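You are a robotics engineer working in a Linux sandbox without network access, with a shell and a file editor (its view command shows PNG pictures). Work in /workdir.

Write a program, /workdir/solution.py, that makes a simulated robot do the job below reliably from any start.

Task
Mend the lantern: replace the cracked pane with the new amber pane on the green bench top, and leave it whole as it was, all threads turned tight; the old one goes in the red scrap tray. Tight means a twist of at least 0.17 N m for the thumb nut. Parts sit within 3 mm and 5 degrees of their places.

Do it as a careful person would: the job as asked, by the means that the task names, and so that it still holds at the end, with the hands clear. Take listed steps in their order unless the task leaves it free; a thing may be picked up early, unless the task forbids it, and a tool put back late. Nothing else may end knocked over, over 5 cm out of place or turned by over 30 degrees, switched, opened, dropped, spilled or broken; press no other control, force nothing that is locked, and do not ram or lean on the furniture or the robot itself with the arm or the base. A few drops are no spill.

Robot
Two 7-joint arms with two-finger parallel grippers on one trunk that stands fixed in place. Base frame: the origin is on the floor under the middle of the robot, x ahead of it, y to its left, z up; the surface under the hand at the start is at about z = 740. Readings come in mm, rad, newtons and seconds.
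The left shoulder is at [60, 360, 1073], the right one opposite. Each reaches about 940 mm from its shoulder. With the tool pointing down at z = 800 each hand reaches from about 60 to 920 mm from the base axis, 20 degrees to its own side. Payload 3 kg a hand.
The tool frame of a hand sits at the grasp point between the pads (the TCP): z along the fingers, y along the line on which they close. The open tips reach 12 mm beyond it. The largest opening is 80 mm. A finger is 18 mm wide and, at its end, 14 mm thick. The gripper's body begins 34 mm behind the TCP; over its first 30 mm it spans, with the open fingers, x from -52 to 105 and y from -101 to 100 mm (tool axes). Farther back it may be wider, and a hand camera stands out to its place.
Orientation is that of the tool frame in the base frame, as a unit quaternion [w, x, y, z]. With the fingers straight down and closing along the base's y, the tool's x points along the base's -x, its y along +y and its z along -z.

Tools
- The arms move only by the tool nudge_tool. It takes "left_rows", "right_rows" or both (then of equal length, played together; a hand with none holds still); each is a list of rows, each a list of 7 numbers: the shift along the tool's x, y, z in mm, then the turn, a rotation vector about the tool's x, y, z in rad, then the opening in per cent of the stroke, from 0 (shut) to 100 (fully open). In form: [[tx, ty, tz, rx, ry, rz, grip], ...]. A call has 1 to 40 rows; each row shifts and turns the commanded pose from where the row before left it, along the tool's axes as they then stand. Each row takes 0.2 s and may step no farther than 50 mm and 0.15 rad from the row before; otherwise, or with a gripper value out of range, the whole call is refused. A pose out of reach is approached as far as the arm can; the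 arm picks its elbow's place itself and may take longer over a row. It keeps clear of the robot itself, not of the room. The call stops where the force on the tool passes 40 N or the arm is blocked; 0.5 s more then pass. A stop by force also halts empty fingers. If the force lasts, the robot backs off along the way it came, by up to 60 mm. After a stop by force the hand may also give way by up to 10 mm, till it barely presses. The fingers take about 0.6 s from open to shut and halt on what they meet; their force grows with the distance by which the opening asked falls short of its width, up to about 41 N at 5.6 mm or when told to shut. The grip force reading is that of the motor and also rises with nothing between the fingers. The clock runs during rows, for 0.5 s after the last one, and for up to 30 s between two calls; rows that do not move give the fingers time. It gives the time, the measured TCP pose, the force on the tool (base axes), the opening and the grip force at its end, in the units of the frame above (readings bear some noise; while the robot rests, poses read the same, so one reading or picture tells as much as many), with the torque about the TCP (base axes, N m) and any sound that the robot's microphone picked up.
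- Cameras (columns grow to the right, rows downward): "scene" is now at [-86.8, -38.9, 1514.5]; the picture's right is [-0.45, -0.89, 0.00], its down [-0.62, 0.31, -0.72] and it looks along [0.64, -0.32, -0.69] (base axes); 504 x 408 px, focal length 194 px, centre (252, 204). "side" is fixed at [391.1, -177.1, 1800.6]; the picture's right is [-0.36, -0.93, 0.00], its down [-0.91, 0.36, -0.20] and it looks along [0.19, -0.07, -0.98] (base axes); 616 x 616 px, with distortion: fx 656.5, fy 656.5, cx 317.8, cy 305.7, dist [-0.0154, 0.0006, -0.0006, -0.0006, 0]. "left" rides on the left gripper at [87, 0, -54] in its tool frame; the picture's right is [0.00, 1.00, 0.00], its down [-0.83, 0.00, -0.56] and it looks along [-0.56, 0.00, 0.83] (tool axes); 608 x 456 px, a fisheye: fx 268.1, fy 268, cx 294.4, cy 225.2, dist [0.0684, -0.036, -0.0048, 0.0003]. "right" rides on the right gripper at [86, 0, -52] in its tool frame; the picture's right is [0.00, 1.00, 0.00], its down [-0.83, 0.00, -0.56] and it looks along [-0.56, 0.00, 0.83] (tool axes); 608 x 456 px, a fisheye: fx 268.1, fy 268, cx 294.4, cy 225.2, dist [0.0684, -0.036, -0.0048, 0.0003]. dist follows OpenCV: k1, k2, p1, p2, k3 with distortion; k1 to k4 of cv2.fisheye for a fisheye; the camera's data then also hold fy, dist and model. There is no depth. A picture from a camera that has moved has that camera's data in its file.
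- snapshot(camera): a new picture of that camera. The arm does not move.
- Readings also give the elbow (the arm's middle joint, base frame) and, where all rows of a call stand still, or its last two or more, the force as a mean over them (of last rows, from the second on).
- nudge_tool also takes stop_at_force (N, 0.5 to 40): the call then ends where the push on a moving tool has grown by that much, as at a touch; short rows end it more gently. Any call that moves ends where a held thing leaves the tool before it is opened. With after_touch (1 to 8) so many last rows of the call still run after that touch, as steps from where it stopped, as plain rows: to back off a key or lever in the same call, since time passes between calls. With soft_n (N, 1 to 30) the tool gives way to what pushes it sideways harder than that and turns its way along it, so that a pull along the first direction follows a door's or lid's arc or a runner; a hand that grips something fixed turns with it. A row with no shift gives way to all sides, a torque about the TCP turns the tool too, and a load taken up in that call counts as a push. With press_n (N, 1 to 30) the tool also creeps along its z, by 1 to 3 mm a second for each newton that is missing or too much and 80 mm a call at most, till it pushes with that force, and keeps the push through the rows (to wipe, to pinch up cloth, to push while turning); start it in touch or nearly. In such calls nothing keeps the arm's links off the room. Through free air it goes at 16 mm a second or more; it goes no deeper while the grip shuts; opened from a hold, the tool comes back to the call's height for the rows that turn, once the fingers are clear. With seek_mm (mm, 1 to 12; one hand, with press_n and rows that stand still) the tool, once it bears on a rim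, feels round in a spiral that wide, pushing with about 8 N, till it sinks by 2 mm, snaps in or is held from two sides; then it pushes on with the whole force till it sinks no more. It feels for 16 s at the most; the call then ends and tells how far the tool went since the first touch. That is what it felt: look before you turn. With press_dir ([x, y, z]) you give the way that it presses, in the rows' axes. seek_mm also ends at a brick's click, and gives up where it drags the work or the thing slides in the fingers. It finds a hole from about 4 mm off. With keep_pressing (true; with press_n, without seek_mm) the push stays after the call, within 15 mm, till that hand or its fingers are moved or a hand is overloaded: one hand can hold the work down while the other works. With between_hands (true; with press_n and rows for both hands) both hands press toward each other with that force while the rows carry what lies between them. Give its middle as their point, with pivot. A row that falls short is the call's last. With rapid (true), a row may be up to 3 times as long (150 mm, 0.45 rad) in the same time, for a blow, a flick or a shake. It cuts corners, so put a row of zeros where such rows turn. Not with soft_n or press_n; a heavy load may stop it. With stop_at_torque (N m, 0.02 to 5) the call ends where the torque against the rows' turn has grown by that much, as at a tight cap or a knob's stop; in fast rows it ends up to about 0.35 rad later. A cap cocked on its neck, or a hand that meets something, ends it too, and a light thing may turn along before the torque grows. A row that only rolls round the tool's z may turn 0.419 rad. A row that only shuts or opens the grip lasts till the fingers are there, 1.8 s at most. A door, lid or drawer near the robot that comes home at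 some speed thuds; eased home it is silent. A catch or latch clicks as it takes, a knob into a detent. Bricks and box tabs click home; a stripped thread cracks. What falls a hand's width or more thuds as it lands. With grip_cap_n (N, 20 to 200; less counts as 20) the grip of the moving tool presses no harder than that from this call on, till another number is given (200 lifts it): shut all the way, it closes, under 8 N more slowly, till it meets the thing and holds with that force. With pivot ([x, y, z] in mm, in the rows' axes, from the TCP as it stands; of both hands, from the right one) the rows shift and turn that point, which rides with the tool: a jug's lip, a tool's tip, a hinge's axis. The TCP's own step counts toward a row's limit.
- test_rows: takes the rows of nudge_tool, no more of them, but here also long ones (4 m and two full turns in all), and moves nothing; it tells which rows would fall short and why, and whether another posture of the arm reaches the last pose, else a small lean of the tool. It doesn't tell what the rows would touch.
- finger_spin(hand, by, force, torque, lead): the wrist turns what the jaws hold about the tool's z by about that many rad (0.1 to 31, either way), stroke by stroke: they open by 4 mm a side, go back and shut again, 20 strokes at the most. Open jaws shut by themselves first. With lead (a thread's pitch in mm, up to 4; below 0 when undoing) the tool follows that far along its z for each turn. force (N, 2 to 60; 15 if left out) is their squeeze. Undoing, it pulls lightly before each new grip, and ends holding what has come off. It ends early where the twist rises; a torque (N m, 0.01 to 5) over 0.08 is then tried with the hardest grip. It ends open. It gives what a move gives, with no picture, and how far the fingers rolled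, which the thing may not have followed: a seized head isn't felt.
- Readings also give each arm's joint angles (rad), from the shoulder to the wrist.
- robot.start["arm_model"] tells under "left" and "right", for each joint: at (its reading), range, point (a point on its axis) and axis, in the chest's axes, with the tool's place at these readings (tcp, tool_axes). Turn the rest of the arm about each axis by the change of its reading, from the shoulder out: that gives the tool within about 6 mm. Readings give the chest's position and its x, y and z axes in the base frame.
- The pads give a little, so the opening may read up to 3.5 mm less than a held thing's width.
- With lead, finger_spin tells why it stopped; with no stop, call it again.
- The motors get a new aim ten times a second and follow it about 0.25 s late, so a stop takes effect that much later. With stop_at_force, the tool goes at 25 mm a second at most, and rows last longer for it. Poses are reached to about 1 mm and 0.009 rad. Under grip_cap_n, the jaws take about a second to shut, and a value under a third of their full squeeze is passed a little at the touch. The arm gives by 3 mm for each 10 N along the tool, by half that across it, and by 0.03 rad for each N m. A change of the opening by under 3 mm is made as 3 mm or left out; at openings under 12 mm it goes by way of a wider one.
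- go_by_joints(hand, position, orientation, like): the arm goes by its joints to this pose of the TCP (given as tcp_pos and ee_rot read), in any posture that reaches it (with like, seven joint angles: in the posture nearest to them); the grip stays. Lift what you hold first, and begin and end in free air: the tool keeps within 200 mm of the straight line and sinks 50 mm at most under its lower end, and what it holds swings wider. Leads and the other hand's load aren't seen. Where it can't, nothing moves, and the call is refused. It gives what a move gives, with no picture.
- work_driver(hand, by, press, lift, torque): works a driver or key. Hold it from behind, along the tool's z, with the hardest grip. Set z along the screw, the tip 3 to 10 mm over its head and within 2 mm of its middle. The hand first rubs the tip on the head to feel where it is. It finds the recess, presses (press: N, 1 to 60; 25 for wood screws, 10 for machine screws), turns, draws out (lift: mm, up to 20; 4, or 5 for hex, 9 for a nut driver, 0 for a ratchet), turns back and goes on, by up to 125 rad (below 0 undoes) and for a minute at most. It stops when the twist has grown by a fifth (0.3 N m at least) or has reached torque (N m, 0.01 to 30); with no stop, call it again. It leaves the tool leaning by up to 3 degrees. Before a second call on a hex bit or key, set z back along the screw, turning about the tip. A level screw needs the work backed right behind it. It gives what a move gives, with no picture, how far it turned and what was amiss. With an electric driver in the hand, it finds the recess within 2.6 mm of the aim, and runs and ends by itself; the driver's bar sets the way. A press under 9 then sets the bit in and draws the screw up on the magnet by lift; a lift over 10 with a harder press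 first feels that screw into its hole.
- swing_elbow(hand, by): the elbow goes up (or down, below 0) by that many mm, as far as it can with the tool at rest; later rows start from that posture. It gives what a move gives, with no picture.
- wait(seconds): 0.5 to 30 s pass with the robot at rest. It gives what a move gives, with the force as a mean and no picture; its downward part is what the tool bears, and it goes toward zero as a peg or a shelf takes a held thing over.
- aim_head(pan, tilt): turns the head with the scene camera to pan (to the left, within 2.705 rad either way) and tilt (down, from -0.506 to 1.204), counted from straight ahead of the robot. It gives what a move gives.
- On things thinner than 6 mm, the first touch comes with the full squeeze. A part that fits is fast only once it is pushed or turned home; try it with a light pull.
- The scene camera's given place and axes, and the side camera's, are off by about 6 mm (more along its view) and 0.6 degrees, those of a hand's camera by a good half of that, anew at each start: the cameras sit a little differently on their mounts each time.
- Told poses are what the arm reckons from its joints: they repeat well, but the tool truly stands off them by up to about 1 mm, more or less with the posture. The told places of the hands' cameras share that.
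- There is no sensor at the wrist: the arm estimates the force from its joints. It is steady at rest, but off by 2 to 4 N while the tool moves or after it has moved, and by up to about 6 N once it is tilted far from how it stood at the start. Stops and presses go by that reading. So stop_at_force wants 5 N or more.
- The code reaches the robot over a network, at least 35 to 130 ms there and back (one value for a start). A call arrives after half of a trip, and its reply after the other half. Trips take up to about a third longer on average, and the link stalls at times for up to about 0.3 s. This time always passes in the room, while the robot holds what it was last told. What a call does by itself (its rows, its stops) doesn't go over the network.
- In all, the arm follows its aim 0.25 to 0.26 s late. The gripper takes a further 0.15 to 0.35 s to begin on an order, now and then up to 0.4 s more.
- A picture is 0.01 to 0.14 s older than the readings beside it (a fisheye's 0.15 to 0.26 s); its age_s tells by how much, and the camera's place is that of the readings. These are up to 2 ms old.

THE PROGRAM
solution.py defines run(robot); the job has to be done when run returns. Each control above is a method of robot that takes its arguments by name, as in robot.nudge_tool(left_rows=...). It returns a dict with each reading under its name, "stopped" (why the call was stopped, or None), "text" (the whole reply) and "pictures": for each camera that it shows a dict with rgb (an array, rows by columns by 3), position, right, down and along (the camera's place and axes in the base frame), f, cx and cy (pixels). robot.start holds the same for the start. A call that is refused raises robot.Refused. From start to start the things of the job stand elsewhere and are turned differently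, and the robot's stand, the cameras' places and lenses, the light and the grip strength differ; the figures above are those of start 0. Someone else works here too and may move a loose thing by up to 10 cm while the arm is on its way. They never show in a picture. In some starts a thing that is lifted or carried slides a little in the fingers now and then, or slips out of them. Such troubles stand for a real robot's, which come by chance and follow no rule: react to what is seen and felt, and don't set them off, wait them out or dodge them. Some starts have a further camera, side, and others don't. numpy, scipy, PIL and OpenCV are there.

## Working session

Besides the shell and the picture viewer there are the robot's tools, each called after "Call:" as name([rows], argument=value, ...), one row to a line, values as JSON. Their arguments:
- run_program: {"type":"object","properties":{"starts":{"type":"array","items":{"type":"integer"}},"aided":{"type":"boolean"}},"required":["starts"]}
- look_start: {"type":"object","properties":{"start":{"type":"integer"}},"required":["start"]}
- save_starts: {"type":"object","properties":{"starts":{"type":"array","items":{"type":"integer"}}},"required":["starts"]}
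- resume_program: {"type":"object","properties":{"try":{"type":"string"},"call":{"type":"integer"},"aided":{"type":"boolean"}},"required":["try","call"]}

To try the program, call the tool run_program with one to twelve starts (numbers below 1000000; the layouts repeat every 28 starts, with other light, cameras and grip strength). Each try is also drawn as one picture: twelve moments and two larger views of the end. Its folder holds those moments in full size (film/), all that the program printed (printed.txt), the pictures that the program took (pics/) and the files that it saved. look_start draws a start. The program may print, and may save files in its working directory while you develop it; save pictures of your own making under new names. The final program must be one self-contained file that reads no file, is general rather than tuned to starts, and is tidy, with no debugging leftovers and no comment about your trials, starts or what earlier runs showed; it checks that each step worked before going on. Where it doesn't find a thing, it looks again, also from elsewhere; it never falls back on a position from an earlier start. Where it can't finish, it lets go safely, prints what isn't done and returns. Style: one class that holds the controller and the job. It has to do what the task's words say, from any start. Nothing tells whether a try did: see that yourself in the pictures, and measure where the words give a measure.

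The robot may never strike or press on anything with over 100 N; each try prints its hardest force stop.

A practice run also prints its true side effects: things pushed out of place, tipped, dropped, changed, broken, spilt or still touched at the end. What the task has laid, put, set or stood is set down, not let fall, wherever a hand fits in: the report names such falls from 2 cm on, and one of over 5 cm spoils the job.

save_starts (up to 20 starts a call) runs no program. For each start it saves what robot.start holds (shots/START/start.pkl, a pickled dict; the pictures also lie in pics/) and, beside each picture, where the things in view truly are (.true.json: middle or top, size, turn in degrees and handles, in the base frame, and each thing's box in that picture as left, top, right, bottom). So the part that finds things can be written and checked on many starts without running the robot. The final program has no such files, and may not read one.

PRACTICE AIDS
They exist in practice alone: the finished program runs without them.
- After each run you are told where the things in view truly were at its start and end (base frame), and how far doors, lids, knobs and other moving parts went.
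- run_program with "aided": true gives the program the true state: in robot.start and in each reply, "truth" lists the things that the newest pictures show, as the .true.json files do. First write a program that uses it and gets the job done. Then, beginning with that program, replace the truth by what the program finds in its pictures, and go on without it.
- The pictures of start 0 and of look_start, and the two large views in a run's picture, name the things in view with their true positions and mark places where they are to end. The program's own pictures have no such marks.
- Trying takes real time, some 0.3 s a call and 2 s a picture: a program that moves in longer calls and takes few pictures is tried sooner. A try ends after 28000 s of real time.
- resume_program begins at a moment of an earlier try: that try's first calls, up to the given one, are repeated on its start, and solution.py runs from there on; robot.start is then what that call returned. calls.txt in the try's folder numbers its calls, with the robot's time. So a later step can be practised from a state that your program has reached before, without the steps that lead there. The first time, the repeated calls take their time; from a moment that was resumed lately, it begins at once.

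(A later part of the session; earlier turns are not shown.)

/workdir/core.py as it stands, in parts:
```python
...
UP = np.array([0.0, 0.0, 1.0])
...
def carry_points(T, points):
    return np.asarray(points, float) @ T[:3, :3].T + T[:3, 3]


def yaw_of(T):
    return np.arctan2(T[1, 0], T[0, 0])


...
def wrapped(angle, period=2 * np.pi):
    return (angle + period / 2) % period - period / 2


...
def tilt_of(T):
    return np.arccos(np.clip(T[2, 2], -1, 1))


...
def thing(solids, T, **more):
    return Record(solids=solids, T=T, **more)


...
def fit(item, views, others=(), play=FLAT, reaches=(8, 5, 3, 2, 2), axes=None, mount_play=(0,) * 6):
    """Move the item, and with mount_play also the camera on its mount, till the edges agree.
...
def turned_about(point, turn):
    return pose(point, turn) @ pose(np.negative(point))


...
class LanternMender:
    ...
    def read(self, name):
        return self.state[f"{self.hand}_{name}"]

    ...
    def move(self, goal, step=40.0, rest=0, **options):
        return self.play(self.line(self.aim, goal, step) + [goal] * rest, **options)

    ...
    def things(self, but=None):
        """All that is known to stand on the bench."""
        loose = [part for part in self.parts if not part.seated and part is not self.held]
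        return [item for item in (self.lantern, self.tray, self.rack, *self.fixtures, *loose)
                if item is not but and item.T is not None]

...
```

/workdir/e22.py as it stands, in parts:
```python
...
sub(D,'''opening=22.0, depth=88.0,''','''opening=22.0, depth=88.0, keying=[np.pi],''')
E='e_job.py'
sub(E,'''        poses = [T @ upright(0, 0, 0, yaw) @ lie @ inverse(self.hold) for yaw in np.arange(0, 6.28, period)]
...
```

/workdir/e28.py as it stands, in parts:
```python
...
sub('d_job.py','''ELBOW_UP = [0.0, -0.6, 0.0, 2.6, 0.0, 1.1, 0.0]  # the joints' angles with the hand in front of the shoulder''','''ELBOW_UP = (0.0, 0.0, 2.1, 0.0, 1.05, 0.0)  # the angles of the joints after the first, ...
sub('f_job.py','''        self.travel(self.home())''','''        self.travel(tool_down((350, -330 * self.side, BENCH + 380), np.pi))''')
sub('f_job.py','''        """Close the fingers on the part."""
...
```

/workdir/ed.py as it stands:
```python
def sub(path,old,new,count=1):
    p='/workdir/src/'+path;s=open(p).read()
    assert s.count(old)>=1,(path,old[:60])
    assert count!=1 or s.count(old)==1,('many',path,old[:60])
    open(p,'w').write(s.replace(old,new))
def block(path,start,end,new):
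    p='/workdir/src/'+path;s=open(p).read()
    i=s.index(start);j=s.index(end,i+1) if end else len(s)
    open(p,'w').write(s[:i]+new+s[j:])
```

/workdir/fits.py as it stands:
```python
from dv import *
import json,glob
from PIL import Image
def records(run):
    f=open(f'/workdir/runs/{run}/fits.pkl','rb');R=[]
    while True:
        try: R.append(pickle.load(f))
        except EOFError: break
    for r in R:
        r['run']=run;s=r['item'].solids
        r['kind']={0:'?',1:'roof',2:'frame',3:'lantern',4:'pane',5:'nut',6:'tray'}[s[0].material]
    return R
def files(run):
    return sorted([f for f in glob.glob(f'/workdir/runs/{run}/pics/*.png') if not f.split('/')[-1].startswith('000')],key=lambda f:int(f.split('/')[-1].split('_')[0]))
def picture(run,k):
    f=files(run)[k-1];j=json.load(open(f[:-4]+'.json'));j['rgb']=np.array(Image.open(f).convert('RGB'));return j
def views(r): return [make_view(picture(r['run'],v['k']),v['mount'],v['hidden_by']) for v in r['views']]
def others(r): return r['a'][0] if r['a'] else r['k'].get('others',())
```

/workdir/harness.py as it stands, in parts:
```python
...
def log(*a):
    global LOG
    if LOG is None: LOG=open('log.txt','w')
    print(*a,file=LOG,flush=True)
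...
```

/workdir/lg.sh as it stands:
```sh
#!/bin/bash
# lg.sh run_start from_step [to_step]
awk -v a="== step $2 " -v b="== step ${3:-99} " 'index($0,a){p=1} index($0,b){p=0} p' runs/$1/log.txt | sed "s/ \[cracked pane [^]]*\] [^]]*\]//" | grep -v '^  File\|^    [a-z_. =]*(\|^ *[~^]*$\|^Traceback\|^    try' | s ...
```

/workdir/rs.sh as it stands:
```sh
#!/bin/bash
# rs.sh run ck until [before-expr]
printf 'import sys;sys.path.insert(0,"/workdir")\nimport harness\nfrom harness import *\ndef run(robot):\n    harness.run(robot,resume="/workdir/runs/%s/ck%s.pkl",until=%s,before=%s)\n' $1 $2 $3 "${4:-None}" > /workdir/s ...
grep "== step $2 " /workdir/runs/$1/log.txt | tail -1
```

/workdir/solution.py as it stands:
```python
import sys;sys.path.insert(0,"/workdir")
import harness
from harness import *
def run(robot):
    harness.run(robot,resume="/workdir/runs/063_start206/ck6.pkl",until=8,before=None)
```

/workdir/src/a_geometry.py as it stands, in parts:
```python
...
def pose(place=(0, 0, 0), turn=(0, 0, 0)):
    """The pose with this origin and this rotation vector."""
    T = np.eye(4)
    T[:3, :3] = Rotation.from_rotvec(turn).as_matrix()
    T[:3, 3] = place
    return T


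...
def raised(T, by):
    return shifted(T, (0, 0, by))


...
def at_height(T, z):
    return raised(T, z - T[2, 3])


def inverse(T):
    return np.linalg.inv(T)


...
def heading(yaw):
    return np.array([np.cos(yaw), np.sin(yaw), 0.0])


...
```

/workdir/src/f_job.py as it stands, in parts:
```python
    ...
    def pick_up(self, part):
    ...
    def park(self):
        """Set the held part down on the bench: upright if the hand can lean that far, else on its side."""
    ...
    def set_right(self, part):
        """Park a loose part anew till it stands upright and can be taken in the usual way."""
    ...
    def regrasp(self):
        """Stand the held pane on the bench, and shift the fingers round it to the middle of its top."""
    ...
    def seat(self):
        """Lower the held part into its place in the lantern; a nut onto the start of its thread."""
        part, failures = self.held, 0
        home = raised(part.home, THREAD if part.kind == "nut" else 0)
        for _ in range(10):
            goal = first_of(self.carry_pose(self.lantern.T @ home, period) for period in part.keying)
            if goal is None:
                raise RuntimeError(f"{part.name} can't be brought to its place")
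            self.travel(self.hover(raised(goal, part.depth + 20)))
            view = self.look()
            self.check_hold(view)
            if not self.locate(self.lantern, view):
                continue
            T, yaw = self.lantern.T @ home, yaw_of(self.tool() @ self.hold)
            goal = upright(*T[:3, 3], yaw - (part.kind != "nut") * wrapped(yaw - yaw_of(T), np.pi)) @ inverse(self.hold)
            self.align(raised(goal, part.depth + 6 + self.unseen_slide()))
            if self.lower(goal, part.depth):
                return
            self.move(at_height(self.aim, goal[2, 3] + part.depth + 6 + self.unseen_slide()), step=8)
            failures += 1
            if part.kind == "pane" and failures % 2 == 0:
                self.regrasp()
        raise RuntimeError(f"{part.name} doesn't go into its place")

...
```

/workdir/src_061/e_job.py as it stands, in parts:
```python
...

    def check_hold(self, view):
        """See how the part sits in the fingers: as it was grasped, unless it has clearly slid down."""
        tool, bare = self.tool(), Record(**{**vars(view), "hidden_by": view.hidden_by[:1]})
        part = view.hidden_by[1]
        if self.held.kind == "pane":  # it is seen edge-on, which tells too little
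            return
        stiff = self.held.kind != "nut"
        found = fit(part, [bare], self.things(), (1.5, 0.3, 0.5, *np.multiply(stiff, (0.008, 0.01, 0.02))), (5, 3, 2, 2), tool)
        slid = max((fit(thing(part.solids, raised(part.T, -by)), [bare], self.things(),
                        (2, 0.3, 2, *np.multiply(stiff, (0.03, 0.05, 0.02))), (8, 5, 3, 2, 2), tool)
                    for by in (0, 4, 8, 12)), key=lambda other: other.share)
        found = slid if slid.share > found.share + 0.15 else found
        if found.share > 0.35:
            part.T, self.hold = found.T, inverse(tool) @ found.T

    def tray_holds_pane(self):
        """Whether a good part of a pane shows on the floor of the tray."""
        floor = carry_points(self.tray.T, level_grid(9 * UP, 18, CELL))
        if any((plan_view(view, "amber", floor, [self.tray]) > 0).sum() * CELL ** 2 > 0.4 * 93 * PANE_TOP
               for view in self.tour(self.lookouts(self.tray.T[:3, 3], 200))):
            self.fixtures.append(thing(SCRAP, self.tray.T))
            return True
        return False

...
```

```bash
cd /workdir && cat > t48.py <<'E'
import glob,re,sys,numpy as np,collections
np.set_printoptions(precision=1,suppress=True)
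C=collections.defaultdict(list)
for f in sorted(glob.glob('runs/0[4-9][0-9]_start*/log.txt')):
    if int(f[5:8])<int(sys.argv[1]): continue
    t=open(f).read()
    for b in re.split(r'== step ',t)[1:]:
        st=int(b.split()[0])
        if st not in (6,7,8,9,10) or ' > seat' not in b: continue
        s=b.split(' > seat')[1]
        if ' > lower' not in s or ' < lower' not in s: continue
        pre,low=s.split(' > lower')[:2];ok='< lower True' in low;low=low.split(' < lower')[0]
        L=re.findall(r'fit white lantern \dv share (\S+) n(\d+).*?err\[\s*(\S+)\s+(\S+)\s+\S+\s*\] (\S+)',pre)
        if not L: continue
        L=[float(x) for x in L[-1]]
        C[min(st,9)].append((f[5:-8],'seek' in low,ok,*L))
for st,v in sorted(C.items()):
    A=np.array([x[1:] for x in v],float);e=np.hypot(A[:,4],A[:,5])
    print(st,len(v),'seek',int(A[:,0].sum()),'fail',int((1-A[:,1]).sum()),'err pct',np.percentile(e,[50,90,100]),'n',np.percentile(A[:,3],[0,10,50]),'yaw',np.percentile(abs(A[:,6]),[50,90,100]))
    if st in(7,8): print('  ',[(x[0],int(x[2]),int(x[4]),x[5],x[6],x[7]) for x in v if x[1] or not x[2]])
E
python t48.py 44
```

```text
6 81 seek 13 fail 1 err pct [0.8 1.4 2.2] n [374. 423. 460.] yaw [0.3 0.6 1.1]
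7 73 seek 0 fail 0 err pct [  0.8   1.5 104.5] n [ 98. 161. 204.] yaw [0.2 0.5 1. ]
   []
8 74 seek 3 fail 2 err pct [0.9 1.5 2.8] n [140.  149.3 172.5] yaw [0.3 0.6 0.8]
   [('059_start152', 0, 160, 0.33, 0.15, -0.2), ('063_start204', 0, 144, 1.82, 2.14, 0.8), ('063_start207', 1, 146, 0.95, 0.86, 0.0)]
9 148 seek 21 fail 0 err pct [ 1.   1.8 29.2] n [ 47.  128.7 204.5] yaw [ 0.3  0.6 23.4]
```

```bash
cd /workdir && W=150 ./lg.sh 059_start152 8 9 | grep -v snap| head -60; W=150 ./lg.sh 063_start207 8 9 | sed 's/ q7 .*E\[[^]]*\]//' | grep -A12 '> lower'
```

```text
== step 8 put on the roof call 217 t 469 real 497 cpu 41
 > set_right the roof
 > take the roof
  #218 [473] 15  p[410.1, 307.8, 817.4] F[-1.4, -0.2, 1.8] Mz0.02 w50.5 q7 -0.833
    fit roof 1v share 0.91 n181 (409.9,307.4,740.0 135.0 tilt0.2) moved[ 0.12 -0.03  0.  ] err[-0.13 -0.53 -0.  ] 0.0
  #220 [474] 2  p[410.2, 307.1, 808.5] F[-0.6, -2.4, 1.7] Mz0.0 w50.5 q7 -0.92
  #221 [476] 6 SF p[409.7, 308.1, 781.2] F[-2.1, -0.4, 1.9] Mz-0.05 w50.5 q7 -1.121
  #222 [478] 1  p[409.9, 308.3, 781.7] F[-0.4, -0.4, 1.5] Mz-0.06 w27.0 q7 -1.117
 > lift
  #223 [480] 5  p[409.5, 307.9, 818.0] F[-0.4, 1.1, -2.2] Mz-0.16 w27.0 q7 -0.82
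 > seat
  #224 [483] 13  p[591.3, 235.4, 935.1] F[-2.5, 0.0, 0.9] Mz0.01 w26.6 q7 -0.66
    HELD off [ 2.28 -2.03 -4.9 ] tilt 2 0
 > check_hold 
    fit roof 1v share 0.14 n23 (592.6,234.7,893.9 136.7 tilt0.6) moved[ 0.81 -0.25  0.02] err[-1.62  1.71  4.92] -5.3 tilt2
    fit roof 1v share 0.37 n65 (593.4,235.1,892.5 138.6 tilt3.1) moved[ 1.59  0.12 -1.41] err[-0.29  0.86  3.45] -3.4 tilt2
    fit roof 1v share 0.41 n73 (592.8,234.4,889.7 140.2 tilt0.5) moved[ 1.01 -0.62 -0.17] err[-1.19  1.18  0.73] -1.8 tilt2
    fit roof 1v share 0.34 n61 (591.5,234.4,887.9 139.0 tilt2.1) moved[-0.31 -0.56  1.96] err[-1.71  1.02 -1.16] -3.0 tilt2
    fit roof 1v share 0.17 n30 (591.6,234.9,885.1 137.3 tilt0.6) moved[-0.21 -0.14  3.22] err[-2.52  2.08 -3.89] -4.7 tilt2
    hold [-1.64  0.25 45.38] [-0.005, 0.009, -0.072]
    fit white lantern 1v share 0.66 n160 (592.3,235.2,740.0 135.8) moved[0.   0.16 0.  ] err[0.33 0.15 0.  ] -0.2
  #226 [484] 2  p[591.4, 237.0, 928.6] F[-1.9, 0.9, 0.3] Mz0.03 w26.6 q7 -0.749
 > lower  
  #227 [486] 9 SF p[590.7, 236.7, 920.2] F[-2.3, -1.6, 1.0] Mz-0.11 w26.6 q7 -0.766 row 8: force
  #228 [487] 4 SF p[590.6, 236.7, 920.2] F[-2.8, -1.7, 1.8] Mz-0.12 w26.6 q7 -0.766 row 3: force
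  #229 [493] 3 {'press_n': 8, 'seek_mm': 4} p[595.5, 234.3, 910.8] F[-1.6, -0.2, 2.0] Mz0.01 w26.6 q7 -0.817 the left tool went since the first touch:
  #230 [494] 2 SF p[595.5, 234.4, 910.8] F[-1.9, 0.0, 1.5] Mz-0.01 w26.6 q7 -0.817 row 2: force
  #231 [495] 7 SF p[595.6, 234.5, 910.8] F[-2.1, 0.0, 1.9] Mz-0.01 w26.6 q7 -0.817 row 4: force
 < lower False
  #232 [496] 3  p[595.6, 234.4, 927.8] F[-1.5, -0.1, -2.9] Mz-0.1 w26.6 q7 -0.794
  #233 [498] 5  p[591.0, 236.8, 939.0] F[-1.0, 0.1, -1.3] Mz-0.17 w26.6 q7 -0.74
 > check_hold 
    fit roof 1v share 0.31 n55 (593.1,233.5,893.4 134.3 tilt0.9) moved[ 0.89 -1.71 -0.22] err[ 2.49 -2.55  0.42] -3.7 tilt6
    fit roof 1v share 0.70 n124 (590.1,236.7,893.2 137.7 tilt5.5) moved[-2.07  1.56 -0.4 ] err[ 1.   -0.67  0.12] -0.3 tilt6
    fit roof 1v share 0.69 n123 (590.1,236.7,893.2 137.7 tilt5.5) moved[-2.08  1.55  3.59] err[ 0.99 -0.68  0.11] -0.3 tilt6
    fit roof 1v share 0.69 n123 (590.1,236.7,893.2 137.7 tilt5.5) moved[-2.08  1.54  7.58] err[ 0.99 -0.7   0.11] -0.3 tilt6
    fit roof 1v share 0.35 n62 (590.6,238.1,890.3 135.3 tilt2.3) moved[-1.66  2.97  8.69] err[ 0.08  1.35 -2.69] -2.7 tilt6
    hold [ 0.91 -0.26 45.76] [0.004, 0.104, -0.108]
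    fit white lantern 1v share 0.67 n158 (593.0,235.4,740.0 136.3) moved[0.69 0.23 0.  ] err[ 1.03 -0.62  0.  ] 0.3
  #235 [499] 2  p[590.4, 237.4, 928.8] F[-1.6, -0.5, 0.0] Mz-0.08 w26.6 q7 -0.838
  #236 [500] 2  p[590.2, 238.8, 928.6] F[-0.2, -0.7, -1.1] Mz-0.03 w26.6 q7 -0.85
 > lower  
  #237 [502] 8 SF p[590.3, 238.1, 912.3] F[-0.9, -0.5, -0.1] Mz0.08 w26.6 q7 -0.857
  #238 [503] 2 SF p[590.3, 238.1, 903.8] F[-1.1, -1.5, 2.0] Mz0.04 w26.6 q7 -0.871
  #239 [504] 4 SF p[590.5, 238.1, 899.6] F[-1.9, -2.7, 4.6] Mz-0.02 w26.6 q7 -0.887
 < lower True
 > let_go
  #240 [506] 1  p[590.5, 238.2, 899.5] F[-0.7, -2.2, 0.5] Mz-0.02 w49.8 q7 -0.887
  #241 [508] 6  p[590.3, 238.5, 932.1] F[-1.2, -1.6, 0.5] Mz0.09 w49.8 q7 -0.826
    fit white lantern 1v share 0.81 n383 (592.8,235.5,740.0 136.4) moved[-0.18  0.12  0.  ] err[ 0.84 -0.5   0.  ] 0.4
    SITS roof 1v 0.85 n169
 > lower  
  #207 [449] 8 SF p[670.9, 92.2, 914.2] F[-3.0, 0.7, -2.8] Mz0.03 w26.5 row 8: force
  #208 [450] 3 SF p[670.4, 91.6, 913.6] F[-1.2, 0.5, -2.3] Mz-0.06 w26.5 row 3: forc
  #209 [454] 3 {'press_n': 8, 'seek_mm': 4} p[670.9, 91.4, 896.8] F[-1.8, 0.0, 0.2] Mz-0.03 w26.5 q7 0.461 Q[0.35, 0.56, 0.07, 1.73, -0.04, 0.86] E[28
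  #210 [455] 2 SF p[670.9, 91.4, 896.8] F[-3.0, 0.7, 4.0] Mz-0.01 w26.5
 < lower True
 > let_go
  #211 [457] 1  p[670.9, 91.4, 896.8] F[-1.7, 0.2, -0.3] Mz-0.01 w49.5
  #212 [458] 6  p[670.4, 91.4, 929.3] F[-2.2, 0.2, -2.2] Mz-0.04 w49.5
  #213 snap
    fit white lantern 1v share 0.57 n256 (670.5,91.6,740.0 90.6) moved[ 0.6  -0.28  0.  ] err[0.55 0.58 0.  ] -0.4
    SITS roof 1v 0.79 n153
```

```bash
cd /workdir && sed -n 1,215p src/c_vision.py
```

```text
# --------------------------------------------------------------------------------- vision

FLAT = (20, 20, 0, 0, 0, 0.3)  # the play of a thing that stands on the bench
LOOSE = (10, 10, 8, 0.15, 0.15, 0.3)  # and of one that has fallen
SNUG = (0.5, 0.5, 0.5, 0.005, 0.005, 0.01)  # and of one that sits in its place
CELL = 4.0  # the grid of the map of the bench
INSET = 1.5  # how far inside a part's edges its colour is looked for


def make_view(picture, mount=np.eye(4), hidden_by=()):
    """A picture with its colours scaled to the bench top's, and the camera that took it."""
    rgb = picture["rgb"].astype(np.float32)
    soft = cv2.GaussianBlur(rgb, (0, 0), 1.5)[::3, ::3].reshape(-1, 3) + 1
    red, green, blue = np.log(soft).T
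    bench = soft[(2 * green - red - blue > 0.3) & (green > red + 0.05) & (green > blue) & (soft[:, 1] > 40)]
    if len(bench) > 100:
        rgb *= PALETTE[0, 0] / np.median(bench[bench[:, 1] >= np.median(bench[:, 1])], 0)
    told = np.eye(4)
    told[:3] = np.stack([picture[k] for k in ("right", "down", "along", "position")], 1)
    rgb = cv2.GaussianBlur(rgb, (0, 0), 0.7)
    yellow = 100 * (1 - (rgb[..., 2:] + 8) / (rgb[..., :2].max(-1, keepdims=True) + 8))
    return Record(rgb=rgb, channels=np.dstack([rgb, yellow]), told=told, T=told @ mount, hidden_by=list(hidden_by),
                  focal=np.array([picture["f"], picture.get("fy", picture["f"])]),
                  centre=np.array([picture["cx"], picture["cy"]]),
                  dist=picture["dist"] if picture.get("model") == "fisheye" else None)


def remounted(views, mount):
    """The views, with the camera sitting this far from where it is told to."""
    return [Record(**{**vars(view), "T": view.told @ mount}) for view in views]


def lens(view, angle):
    """How far from the centre, in focal lengths, a ray at this angle to the axis is imaged."""
    if view.dist is None:
        return np.tan(np.minimum(angle, 1.5))
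    return angle * np.polyval([*view.dist[::-1], 1.0], np.minimum(angle, 1.3) ** 2)


def project(view, points, T=None):
    T = view.T if T is None else T
    local = (points - T[:3, 3]) @ T[:3, :3]
    radius = np.hypot(local[..., 0], local[..., 1]) + 1e-9
    scale = lens(view, np.arctan2(radius, local[..., 2])) / radius
    return local[..., :2] * scale[..., None] * view.focal + view.centre


def rays_through(view, pixels):
    flat = (pixels - view.centre) / view.focal
    table = np.linspace(0, 1.45, 300)
    angle = np.interp(np.linalg.norm(flat, axis=-1), lens(view, table), table)[..., None]
    return np.concatenate([unit(flat) * np.sin(angle), np.cos(angle)], -1) @ view.T[:3, :3].T


def in_picture(view, pixels, margin=3):
    rows, columns = view.rgb.shape[:2]
    inside = ((pixels > margin) & (pixels < (columns - margin, rows - margin))).all(-1)
    if view.dist is not None:
        inside &= np.linalg.norm((pixels - view.centre) / view.focal, axis=-1) < 1.1
    return inside


def sample(image, pixels):
    pixels = pixels.astype(np.float32)
    return cv2.remap(image, pixels[..., 0], pixels[..., 1], cv2.INTER_LINEAR)


def cast(origin, rays, things):
    """For each ray the distance to the first solid, its material and whether its top is hit."""
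    depth = np.full(len(rays), np.inf)
    material = np.zeros(len(rays), int)
    top = np.zeros(len(rays), bool)
    for item in things:
        start = carry_points(inverse(item.T), origin)
        ways = rays @ item.T[:3, :3] + 1e-12
        upward = np.abs(item.T[2, :3]) > 0.7
        for s in item.solids:
            o = start - s.middle
            close = np.flatnonzero((ways @ o) ** 2 > o @ o - s.half @ s.half)
            way = ways[close]
            a, b = (-s.half - o) / way, (s.half - o) / way
            near, far = np.minimum(a, b), np.maximum(a, b)
            if s.round:
                square = (way[:, :2] ** 2).sum(1)
                middle = -(way[:, :2] @ o[:2]) / square
                spread = middle ** 2 - (o[:2] @ o[:2] - s.half[0] ** 2) / square
                spread = np.where(spread > 0, np.sqrt(np.abs(spread)), -1e6)
                near[:, :2], far[:, :2] = (middle - spread)[:, None], (middle + spread)[:, None]
            enter = near.max(1)
            hit = (enter < far.min(1)) & (enter > 0) & (enter < depth[close])
            at = close[hit]
            depth[at], material[at], top[at] = enter[hit], s.material, upward[near[hit].argmax(1)]
    return depth, material, top


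def edge_points(solids, eye=np.zeros(3)):
    """Points along the solids' edges and outlines as seen from eye, and the edges' directions."""
    points, directions = [], []

    def line(middle, axis, half):
        count = max(2, int(half / 1.5))
        direction = np.eye(3)[axis]
        points.append(middle + np.outer((np.arange(count) + 0.5) / count * 2 - 1, direction * half))
        directions.append(np.tile(direction, (count, 1)))

    for s in solids:
        if s.round:
            around = np.linspace(0, 2 * np.pi, int(8 + 3 * s.half[0]), endpoint=False)
            outward = np.stack([np.cos(around), np.sin(around), 0 * around], 1)
            toward = eye - s.middle
            graze = np.arccos(min(1.0, s.half[0] / (np.hypot(*toward[:2]) + 1e-9)))
            for sign in (-1, 1):
                points.append(s.middle + outward * s.half[0] + sign * s.half[2] * UP)
                directions.append(np.cross(UP, outward))
                line(s.middle + heading(bearing(toward) + sign * graze) * s.half[0], 2, s.half[2])
        else:
            for axis in range(3):
                for signs in ((0, 1, 1), (0, 1, -1), (0, -1, 1), (0, -1, -1)):
                    line(s.middle + np.roll(signs, axis) * s.half, axis, s.half[axis])
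    return np.concatenate(points), np.concatenate(directions)


def find_edges(view, item, others, reach):
    """Look, up to reach pixels across each visible edge of the item, for the change of colour
    that is due there. Gives the model points, the pixels found, their normals and weights."""
    eye = view.T[:3, 3]
    points, directions = edge_points([s for s in item.solids if s.sharp], carry_points(inverse(item.T), eye))
    world = carry_points(item.T, points)
    pixels = project(view, world)
    along = project(view, carry_points(item.T, points + directions)) - pixels
    normals = unit(along)[:, ::-1] * (1, -1)
    sides = np.concatenate([pixels - normals, pixels + normals])
    hits = cast(eye, rays_through(view, sides), [item, *others, *view.hidden_by])
    depth, material, top = (h.reshape(2, -1) for h in hits)
    distance = np.linalg.norm(world - eye, axis=1)
    own = cast(eye, unit(world - eye), [item, *others, *view.hidden_by])[0] > distance - 1.0
    # Brass mirrors its surroundings, so its outline is told by its yellowness alone.
    brass = np.diff((material == MATERIALS.index("brass")) * 100.0, axis=0).T
    change = np.hstack([np.diff(PALETTE[material, top.astype(int)], axis=0)[0] * (brass == 0), brass])
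    keep = (own & np.isfinite(depth).any(0) & (np.linalg.norm(change, axis=1) > 25)
            & (material != MATERIALS.index("hand")).all(0) & in_picture(view, pixels, reach + 2))
    points, pixels, normals, change = points[keep], pixels[keep], normals[keep], unit(change[keep])
    if not keep.any():
        return points, pixels, normals, np.zeros(0)
    offsets = np.arange(-reach - 1.5, reach + 1.6, 0.5)
    profile = (sample(view.channels, pixels[:, None] + normals[:, None] * offsets[:, None]) * change[:, None]).sum(-1)
    slope, offsets = profile[:, 4:] - profile[:, :-4], offsets[2:-2]
    peak = (slope[:, 1:-1] >= slope[:, :-2]) & (slope[:, 1:-1] > slope[:, 2:])
    merit = peak * np.sqrt(np.maximum(slope[:, 1:-1], 0)) / (1 + (offsets[1:-1] / reach) ** 2)
    best = merit.argmax(1) + 1
    before, here, after = (slope[np.arange(len(best)), best + k] for k in (-1, 0, 1))
    shift = offsets[best] + 0.25 * np.clip((after - before) / np.maximum(2 * here - before - after, 1e-6), -1, 1)
    weights = np.clip((here - 5) / 20, 0, 1) * (merit.max(1) > 0)
    return points, pixels + normals * shift[:, None], normals, weights


def fit(item, views, others=(), play=FLAT, reaches=(8, 5, 3, 2, 2), axes=None, mount_play=(0,) * 6):
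    """Move the item, and with mount_play also the camera on its mount, till the edges agree.
    play is how far it may be off along and about level axes, or those given. Gives the pose, the
    mount, the share of the edges that were found where they are due, and their number."""
    axes = levelled(item.T) if axes is None else axes
    offset, mount = inverse(axes) @ item.T, inverse(views[0].told) @ views[0].T
    spread = np.array([*play, *mount_play], float)
    if all(s.round for s in item.solids) and abs(offset[2, 2]) > 0.9:
        spread[5] = 0
    free = np.flatnonzero(spread)
    state = np.zeros(12)

    def placed(s):
        return axes @ pose(s[:3], s[3:6]) @ offset

    def misses(s, found):
        T, camera = placed(s), mount @ pose(s[6:9], s[9:])
        return np.concatenate([((project(v, carry_points(T, points), v.told @ camera) - pixels) * normals).sum(1)
                               for v, (points, pixels, normals, _) in zip(views, found)])

    for reach in reaches:
        found = [find_edges(view, thing(item.solids, placed(state)), others, reach) for view in views]
        weights = np.concatenate([f[3] for f in found])
        if (weights > 0).sum() < 8:
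            return Record(T=item.T, mount=mount, share=0.0, count=0)
        for _ in range(3):
            miss = misses(state, found)
            slopes = np.stack([(misses(state + np.eye(12)[k] * spread[k] * 1e-3, found) - miss) * 1e3 for k in free], 1)
            trust = weights / (1 + (miss / (0.3 * reach)) ** 2)
            normal = slopes.T @ (slopes * trust[:, None]) + np.eye(len(free))
            state[free] -= spread[free] * np.linalg.solve(normal, slopes.T @ (trust * miss) + state[free] / spread[free])
        views = remounted(views, mount @ pose(state[6:9], state[9:]))
    agreed = (np.abs(misses(state, found)) < 1.0) & (weights > 0)
    return Record(T=placed(state), mount=mount @ pose(state[6:9], state[9:]), share=agreed.mean(), count=int(agreed.sum()))


def likeness(view, material):
    """For each pixel 1 where it has the material's colour and -1 where it has not."""
    rgb = view.rgb + 8
    traits = np.log(rgb[..., 0] / rgb[..., 1]), np.log(rgb[..., 2] / rgb[..., 1]), view.rgb.mean(-1)
    inside = [(trait > low) & (trait < high) for trait, (low, high) in zip(traits, TINTS[material])]
    return np.all(inside, 0).astype(np.float32) * 2 - 1


def level_grid(middle, cells, step):
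    """The points of a level square around middle, 2 * cells + 1 across."""
    ticks = np.arange(-cells, cells + 1) * step
    return middle + np.stack([*np.meshgrid(ticks, ticks), np.zeros((len(ticks),) * 2)], -1)


def visible(view, points, things=()):
    """Which of the points are in the picture, with nothing before them."""
    seen = in_picture(view, project(view, points))
    sight = points[seen] - view.T[:3, 3]
    seen[seen] = cast(view.T[:3, 3], unit(sight), [*view.hidden_by, *things])[0] > np.linalg.norm(sight, axis=1) - 3
    return seen
```

```bash
cd /workdir && cat pv.py | head -40; python pv.py 063_start204 219 229 238
```

```text
"""pv.py run call1 call2 ... -> my/v.png : pictures of these snapshot calls"""
import sys,re
from fits import *
run=sys.argv[1];ks={};n=0
for l in open(f'runs/{run}/log.txt'):
    m=re.match(r'  #(\d+) snap',l)
    if m: n+=1;ks[int(m.group(1))]=n
F=files(run);a=[Image.open(F[ks[int(c)]-1]) for c in sys.argv[2:]]
w=min(len(a),2);im=Image.new('RGB',(608*w,456*((len(a)+1)//2)))
for i,x in enumerate(a): im.paste(x,(608*(i%2),456*(i//2)))
im.save('my/v.png')
```

View /workdir/my/v.png

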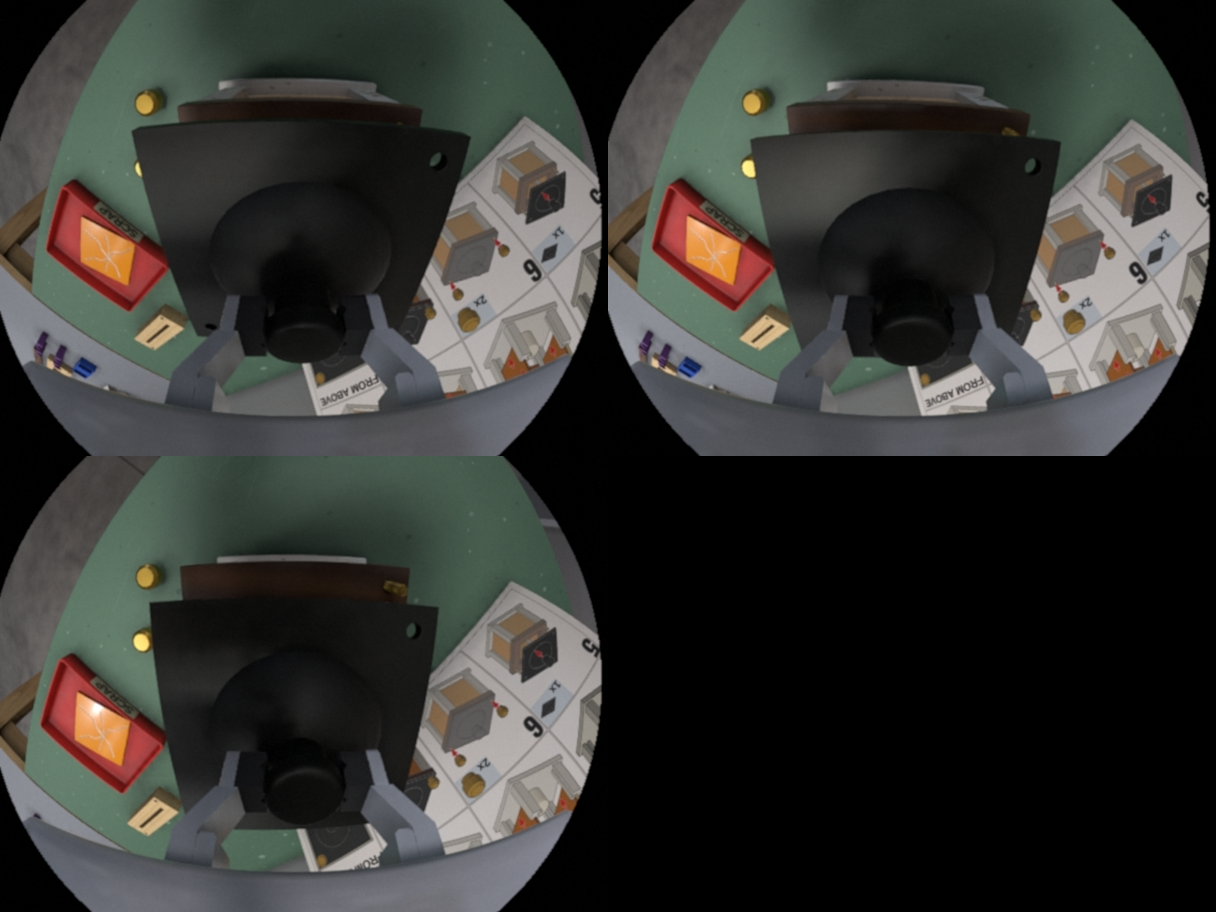

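```bash
cd /workdir && cat fits.py; cat > e29.py <<'E'
from ed import *
block('e_job.py','    def check_hold(self, view):','    def tray_holds_pane(','''    def check_hold(self, view):
        """See how the part sits in the fingers: as it was grasped, unless it has clearly slid or turned."""
        if self.held.kind == "pane":  # it is seen edge-on, which tells too little
            return
        tool, bare = self.tool(), Record(**{**vars(view), "hidden_by": view.hidden_by[:1]})
        part, big = view.hidden_by[1], self.held.kind != "nut"

        def fit_from(T, play, twist, reaches):
            return fit(thing(part.solids, T), [bare], self.things(), (*play, *np.multiply(big, twist)), reaches, tool)

        found = fit_from(part.T, (1.5, 0.3, 0.5), (0.008, 0.01, 0.02), (5, 3, 2, 2))
        if found.share < 0.7:
            turns = [(0, 0, 0)] + big * [(0, 0.14, 0), (0, -0.14, 0), (0, 0, 0.1), (0, 0, -0.1)]
            starts = [raised(tool @ pose(turn=turn) @ self.hold, -by) for turn in turns for by in (0, 4, 8, 12)]
            slid = max((fit_from(T, (2, 0.3, 2), (0.03, 0.05, 0.02), (8, 5, 3, 2, 2)) for T in starts),
                       key=lambda other: other.share)
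            found = slid if slid.share > found.share + 0.15 else found
        if found.share > 0.35:
            part.T, self.hold = found.T, inverse(tool) @ found.T

''')
sub('f_job.py','''            if part.kind == "pane" and failures % 2 == 0:
                self.regrasp()
''','''            if part.kind != "pane":  # it may have tipped in the fingers
                self.park()
                self.set_right(part)
                self.pick_up(part)
            elif failures % 2 == 0:
                self.regrasp()
''')
E
python e29.py && ./build.sh
```

```text
from dv import *
import json,glob
from PIL import Image
def records(run):
    f=open(f'/workdir/runs/{run}/fits.pkl','rb');R=[]
    while True:
        try: R.append(pickle.load(f))
        except EOFError: break
    for r in R:
        r['run']=run;s=r['item'].solids
        r['kind']={0:'?',1:'roof',2:'frame',3:'lantern',4:'pane',5:'nut',6:'tray'}[s[0].material]
    return R
def files(run):
    return sorted([f for f in glob.glob(f'/workdir/runs/{run}/pics/*.png') if not f.split('/')[-1].startswith('000')],key=lambda f:int(f.split('/')[-1].split('_')[0]))
def picture(run,k):
    f=files(run)[k-1];j=json.load(open(f[:-4]+'.json'));j['rgb']=np.array(Image.open(f).convert('RGB'));return j
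def views(r): return [make_view(picture(r['run'],v['k']),v['mount'],v['hidden_by']) for v in r['views']]
def others(r): return r['a'][0] if r['a'] else r['k'].get('others',())
```

```bash
cd /workdir && cat > t49.py <<'E'
from fits import *
import sys,time,core
from core import *
res=[]
for d in sorted(glob.glob('runs/0[56][0-9]_start*/fits.pkl')):
    run=d.split('/')[1]
    if int(run[:3])<55: continue
    try: R=records(run)
    except Exception as e: continue
    for r in R:
        if len(r['a'])==4 and tuple(r['a'][1][:3])==(1.5,.3,.5) and r['kind'] in('roof','frame'):
            tool=r['a'][3];kind=r['kind']
            tr=[t for t in r['truth'] if kind in t['name']]
            if not tr: continue
            t=tr[0];h={'roof':24,'frame':7}[kind]
            def err(T): return np.r_[carry_points(T,(0,0,h))-t['centre'],np.degrees(wrapped(yaw_of(T)-np.radians(t['yaw']),np.pi/2)),np.degrees(tilt_of(T))-t['tilt']]
            e0=err(r['item'].T)
            if r['r'].share>=.7 and abs(e0).max()<2.5: res.append((kind,0));continue
            v=views(r)[0];m=Record(held=Record(kind=kind),hold=inverse(tool)@r['item'].T,tool=lambda:tool,things=lambda:r['a'][0])
            v.hidden_by=[v.hidden_by[0],thing(r['item'].solids,r['item'].T)]
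            t0=time.time();LanternMender.check_hold(m,v);e=err(tool@m.hold);res.append((kind,1))
            if abs(e0).max()>2.5 or abs(e).max()>2.5: print(run,r['views'][0]['n'],kind,f"{r['r'].share:.2f}",e0.round(1),'->',e.round(1),f'{time.time()-t0:.1f}s')
print(len(res),sum(x[1] for x in res))
E
python t49.py
```

```text
055_start117 192 frame 0.33 [-0.1 -0.9  3.8  0.3  0.4] -> [ 0.2 -0.3 -0.4  0.4  0.6] 1.1s
055_start126 176 frame 0.13 [1.3 0.1 5.5 0.2 0.2] -> [ 0.6 -0.2 -0.3  0.6  0.4] 1.1s
056_start130 141 roof 0.97 [-0.2 -0.6  3.4  4.8 -0.6] -> [-0.  -0.5  0.5 -0.4  0.2] 0.0s
056_start136 221 roof 0.47 [-1.1  0.1  3.5  3.4 -0.7] -> [-0.6  0.1  0.1  0.4 -0.4] 0.8s
059_start152 128 roof 0.85 [-0.4  0.1  4.2 -3.7  0.2] -> [ 0.1 -0.4  0.5 -0.4  0.2] 0.0s
059_start152 225 roof 0.14 [-2.3  2.   4.9 -5.9 -1.8] -> [ 0.2 -0.   0.4  0.3  0.4] 0.8s
059_start152 234 roof 0.31 [ 1.3 -0.8  0.6 -2.3 -5.7] -> [ 1.  -0.7  0.1 -0.3 -0.5] 0.7s
063_start201 231 frame 0.36 [ 0.  -1.   5.3 -0.4  0.2] -> [ 0.4 -1.3  0.4 -0.6  0. ] 1.1s
063_start204 229 roof 0.24 [-1.7  1.5 -0.2 -0.2 -7.8] -> [ 0.7  1.1  0.1 -0.1  0.4] 0.8s
063_start204 238 roof 0.41 [-11.4   1.2  -0.    1.   -7.9] -> [-13.9   0.6  -2.    0.6  -0.8] 0.8s
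063_start204 250 roof 0.12 [-17.3   1.5  -0.4   2.   -9.7] -> [-19.1   1.1  -3.4   0.8   0.3] 0.7s
063_start204 262 roof 0.44 [-19.2   0.7   0.7   0.8  -0.7] -> [-11.1   0.7   0.9   0.6  -0.6] 0.7s
063_start204 278 roof 0.48 [-17.8   0.4  -0.1   0.1  -0.8] -> [-17.8   0.6   0.3   0.1  -0.7] 0.7s
063_start220 105 roof 0.09 [-0.7 -0.1  3.8 -7.7  0.1] -> [-0.7  0.3  0.2  0.3  0.3] 0.8s
063_start220 239 frame 0.16 [ 0.7  0.2  6.2  0.3 -0.7] -> [-0.   0.4 -0.3  0.2 -0.2] 1.2s
220 40
```

```bash
cd /workdir && cat >> harness.py <<'E'

def missing(steps=(7,8,9),by=3.5):
    """before-hook: the first lowering of these steps is aimed beside the place"""
    def before(m):
        l0=m.lower;done=set();rng=np.random.default_rng(int(m.lantern.T[0,3]*10) if m.lantern.T is not None else 0)
        def lower(goal,depth):
            if STEP[0] in steps and STEP[0] not in done:
                done.add(STEP[0]);c=(goal@m.hold)[:3,3];a=rng.uniform(0,6.28)
                off=pose(by*heading(a)*(2 if m.held.kind=='nut' else .6))@turned_about(c,rng.choice([-1,1])*by/73*.7*UP)
                log('  FORCED miss');goal=off@goal;m.move(at_height(goal,m.aim[2,3]),rest=2)
            return l0(goal,depth)
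        m.lower=lower
    return before
E
./rs.sh 063_start206 6 9 "missing()"
```

```text
== step 6 put in the new pane call 195 t 411 real 498 cpu 28
```

Call:
resume_program(try="063_start206", call=195, aided=true)

```text
start 206: the program ran to its end; ended at 800 s after 169 calls; force stops 0; side effects: none; picture: runs/064_start206/film.png
truly, at the start (base frame, mm): white lantern middle [616.0, 270.0, 807.0], turned -9.0 degrees; amber pane middle [565.0, 278.0, 795.0], turned 81.0 degrees; amber pane middle [668.0, 262.0, 795.0], turned 81.0 degrees; amber pane middle [866.0, 11.0, 791.0], turned -45.0 degrees; lantern frame middle [616.0, 270.0, 847.0], turned -9.0 degrees; lantern roof middle [616.0, 270.0, 878.0], turned -9.0 degrees; thumb nut middle [557.0, 227.0, 871.0], turned -9.0 degrees; thumb nut middle [676.0, 313.0, 871.0], turned -9.0 degrees; cracked pane middle [608.0, 219.0, 795.0], turned -9.0 degrees; red scrap tray top [772.0, -61.0, 744.0], turned 120.0 degrees; leaflet middle [700.0, 452.0, 885.0], turned -44.0 degrees; red scrap tray middle [772.0, -61.0, 752.0], turned 120.0 degrees; light switch rocker middle [520.0, 732.0, 1193.0], turned to 7.0 degrees (shut -7.0, open 7.0)
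truly, at the end (base frame, mm): white lantern middle [614.0, 278.0, 807.0], turned -9.0 degrees; amber pane middle [623.0, 329.0, 795.0], turned -9.0 degrees; amber pane middle [563.0, 285.0, 795.0], turned 81.0 degrees; amber pane middle [666.0, 269.0, 795.0], turned 81.0 degrees; amber pane middle [606.0, 226.0, 795.0], turned -9.0 degrees; lantern frame middle [623.0, 269.0, 847.0], turned 0.0 degrees; lantern roof middle [449.0, 310.0, 764.0], turned 0.0 degrees; thumb nut middle [545.0, 422.0, 751.0], turned -143.0 degrees; thumb nut middle [481.0, 181.0, 751.0], turned 140.0 degrees; cracked pane middle [768.0, -63.0, 746.0], turned -60.0 degrees; red scrap tray top [768.0, -63.0, 744.0], turned 120.0 degrees; light switch rocker middle [520.0, 732.0, 1193.0], turned to 7.0 degrees (shut -7.0, open 7.0)
truly, parts that move: light switch rocker turns from -7 (shut) to 7 (open) degrees: 7 at the start, 7 to 7 on the way, 7 at the end
Stopped: the roof doesn't go into its place. Not done: put on the roof, screw on the first nut.
```

```bash
cd /workdir && grep -A5 '> unwind' runs/064_start206/log.txt | sed "s/{'hand.*} p/p/" | cut -c1-200; grep '^ [<>]\|FORCED\|EXC\|== \|HELD\|hold \|seek' runs/064_start206/log.txt | sed 's/ q7 .*E\[[^]]*\]//'| grep -v dragged | cut -c1-130
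```

```text
 > unwind
  #227 [471] 13  p[592.4, 273.1, 1088.9] F[-0.5, -1.2, 0.1] Mz0.16 w21.5 q7 0.061 Q[-1.87, 0.09, 2.06, 2.07, -0.08, 1.11] E[133, 371, 1391]
  #228 [472] swing_elbow p[592.4, 273.0, 1089.0] F[-0.2, -1.3, -0.1] Mz0.15 w21.5 q7 0.061 Q[-1.87, 0.09, 2.06, 2.07, -0.08, 1.11] E[133, 371, 1391]
  #229 [476] go_by_joints p[593.1, 273.4, 1089.7] F[-1.3, -1.4, 1.4] Mz0.13 w21.5 q7 -0.007 Q[-0.1, -0.04, 0.26, 2.06, 0.01, 1.12] E[130, 346, 1392]
  #230 [480] 16  p[594.6, 33.3, 789.8] F[-0.8, -1.0, 0.8] Mz0.03 w41.4 q7 0.735 Q[0.3, 0.68, 0.25, 1.9, -0.29, 0.58] E[302, 263, 1269]
  #231 snap [cracked pane [768.0, -63.0, 746.0] yaw-60.0 tilt90]
== step 6 put in the new pane call 195 t 411 real 0 cpu 1
 > take the new pane
 > lift
 > regrasp
 > check_hold 
    hold [ 4.3  -0.   84.07] [0.701, -0.0, 3.062]
 > lift
 > seat
 > check_hold 
    hold [-0.5 -0.  79.1] [0.0, -0.0, 3.142]
 > lower  
 < lower True
 > let_go
== step 7 put on the frame call 226 t 467 real 48 cpu 6
 > set_right the frame
 > take the frame
 > unwind
 > lift
 > seat
 > check_hold 
    hold [-0.11 52.23 13.64] [0.003, -0.0, 0.001]
  FORCED miss
 > lower  
  #244 [516] 3 {'press_n': 8, 'seek_mm': 4} p[623.6, 217.3, 854.3] F[-0.8, -0.7, 1.1] Mz0.11 w23.7 the left tool went since the fi
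 < lower True
 > let_go
== step 8 put on the roof call 248 t 521 real 89 cpu 7
 > set_right the roof
 > take the roof
 > lift
 > seat
 > check_hold 
    hold [-0.28  0.19 41.8 ] [-0.002, -0.003, 0.004]
 > find the lantern 
 > check_hold 
    hold [-0.33  0.42 42.19] [-0.005, -0.003, 0.003]
 > find the lantern 
 > check_hold 
    hold [-0.3   0.27 42.05] [-0.001, -0.003, 0.005]
 > find the lantern 
 > check_hold 
    hold [-0.37  0.16 42.04] [0.001, -0.003, 0.004]
 > find the lantern 
 > check_hold 
    hold [-0.56  0.38 42.15] [-0.003, -0.004, 0.004]
 > find the lantern 
 > check_hold 
    hold [-0.31  0.25 42.31] [-0.0, -0.002, 0.007]
 > find the lantern 
 > check_hold 
    hold [-0.4   0.12 42.3 ] [0.002, -0.001, 0.006]
 > find the lantern 
 > check_hold 
    hold [-0.42  0.28 42.55] [-0.001, -0.001, 0.007]
 > find the lantern 
 > check_hold 
    hold [-0.67  0.43 42.57] [-0.003, -0.001, 0.006]
 > find the lantern 
 > check_hold 
    hold [-0.46  0.46 42.2 ] [-0.003, -0.001, 0.007]
 > find the lantern 
EXC RuntimeError("the roof doesn't go into its place") put_on seat
 > give_up
 > park
 > check_hold 
    hold [-0.41  0.45 42.52] [-0.003, 0.0, 0.007]
 > let_go
== end call 364 t 800 real 313 cpu 37
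```

```bash
cd /workdir && W=330 ./lg.sh 064_start206 7 8 | sed 's/ q7 .*E\[[^]]*\]//' | tail -n +14 | head -40; W=150 ./lg.sh 064_start206 8 9 | grep 'fit white' | head -4; python pv.py 064_start206 237 248
```

```text
  #235 [485] 1  p[593.7, 33.6, 753.4] F[-0.3, -0.9, 0.6] Mz0.12 w23.7
 > lift
  #236 [486] 5  p[594.5, 34.2, 790.1] F[0.3, -1.8, -1.3] Mz0.14 w23.7
 > seat
  #237 [490] 13  p[612.8, 217.9, 908.0] F[0.4, 0.6, 0.2] Mz0.08 w23.7
  #238 snap
 > check_hold 
    fit frame 1v share 0.79 n227 (618.9,269.8,894.3 173.3 tilt0.4) moved[0.54 0.17 0.06] err[0.92 0.79 0.35] 0.3 tilt1
    hold [-0.11 52.23 13.64] [0.003, -0.0, 0.001]
    fit white lantern 1v share 0.60 n206 (618.9,269.0,740.0 173.2) moved[ 0.49 -0.45  0.  ] err[0.93 0.04 0.  ] 0.2
  #239 [491] 2  p[613.0, 217.5, 896.4] F[-0.1, 0.3, 0.0] Mz0.01 w23.7
  FORCED miss
  #240 [492] 3  p[616.4, 215.9, 895.5] F[-0.3, 1.0, 0.3] Mz0.04 w23.7
 > lower  
  #241 [494] 8 SF p[616.4, 215.6, 886.5] F[-0.9, 0.3, -0.1] Mz-0.01 w23.7 row 8: force
  #242 [496] 4 SF p[616.0, 216.3, 884.6] F[0.1, 0.1, -0.1] Mz0.03 w23.7 row 4: force
  #243 [497] 3 SF p[616.4, 215.8, 883.7] F[0.0, 0.0, 0.6] Mz0.05 w23.7 row 3: force
  #244 [516] 3 {'press_n': 8, 'seek_mm': 4} p[623.6, 217.3, 854.3] F[-0.8, -0.7, 1.1] Mz0.11 w23.7 the left tool went since the first touch: [6.7, 1.5, -28.7] row 3: it sank and bears again, or is held from two sides
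  #245 [517] 2 SF p[623.8, 217.2, 853.6] F[-1.4, 0.1, 4.1] Mz0.21 w23.7
 < lower True
 > let_go
  #246 [519] 1  p[623.8, 217.1, 853.8] F[0.1, -0.2, 0.2] Mz0.08 w41.4
  #247 [521] 6  p[624.0, 217.6, 886.1] F[-0.4, -0.7, 0.4] Mz0.04 w41.4
  #248 snap
    fit white lantern 1v share 0.22 n118 (620.6,269.2,740.0 178.6) moved[1.72 0.2  0.  ] err[ 6.65 -8.76  0.  ] 7.6
    search wood 0.63@621,269,740/180 0.26@599,269,740/180 0.24@656,269,740/180
    fit white lantern 1v share 0.49 n268 (623.3,269.4,740.0 -179.7) moved[1.83 0.35 0.  ] err[ 9.26 -8.61  0.  ] 9.3
    SITS frame 1v 0.69 n241
    fit white lantern 1v share 0.30 n71 (623.1,269.2,740.0 -179.6) moved[-0.17 -0.22  0.  ] err[ 9.09 -8.83  0.  ] 9.4
    fit white lantern 4v share 0.62 n942 (623.7,268.7,740.0 -179.7) moved[ 0.46 -0.67  0.  ] err[ 9.72 -9.27  0.  ] 9.3
    fit white lantern 1v share 0.25 n59 (623.1,269.3,740.0 -179.6) moved[-0.59  0.62  0.  ] err[ 9.13 -8.65  0.  ] 9.4
    fit white lantern 4v share 0.62 n967 (623.6,268.7,740.0 -179.7) moved[-0.13 -0.07  0.  ] err[ 9.58 -9.34  0.  ] 9.3Traceback (most recent call last):
  File "/workdir/pv.py", line 8, in <module>
    F=files(run);a=[Image.open(F[ks[int(c)]-1]) for c in sys.argv[2:]]
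                                 ~~^^^^^^^^
KeyError: 237
```

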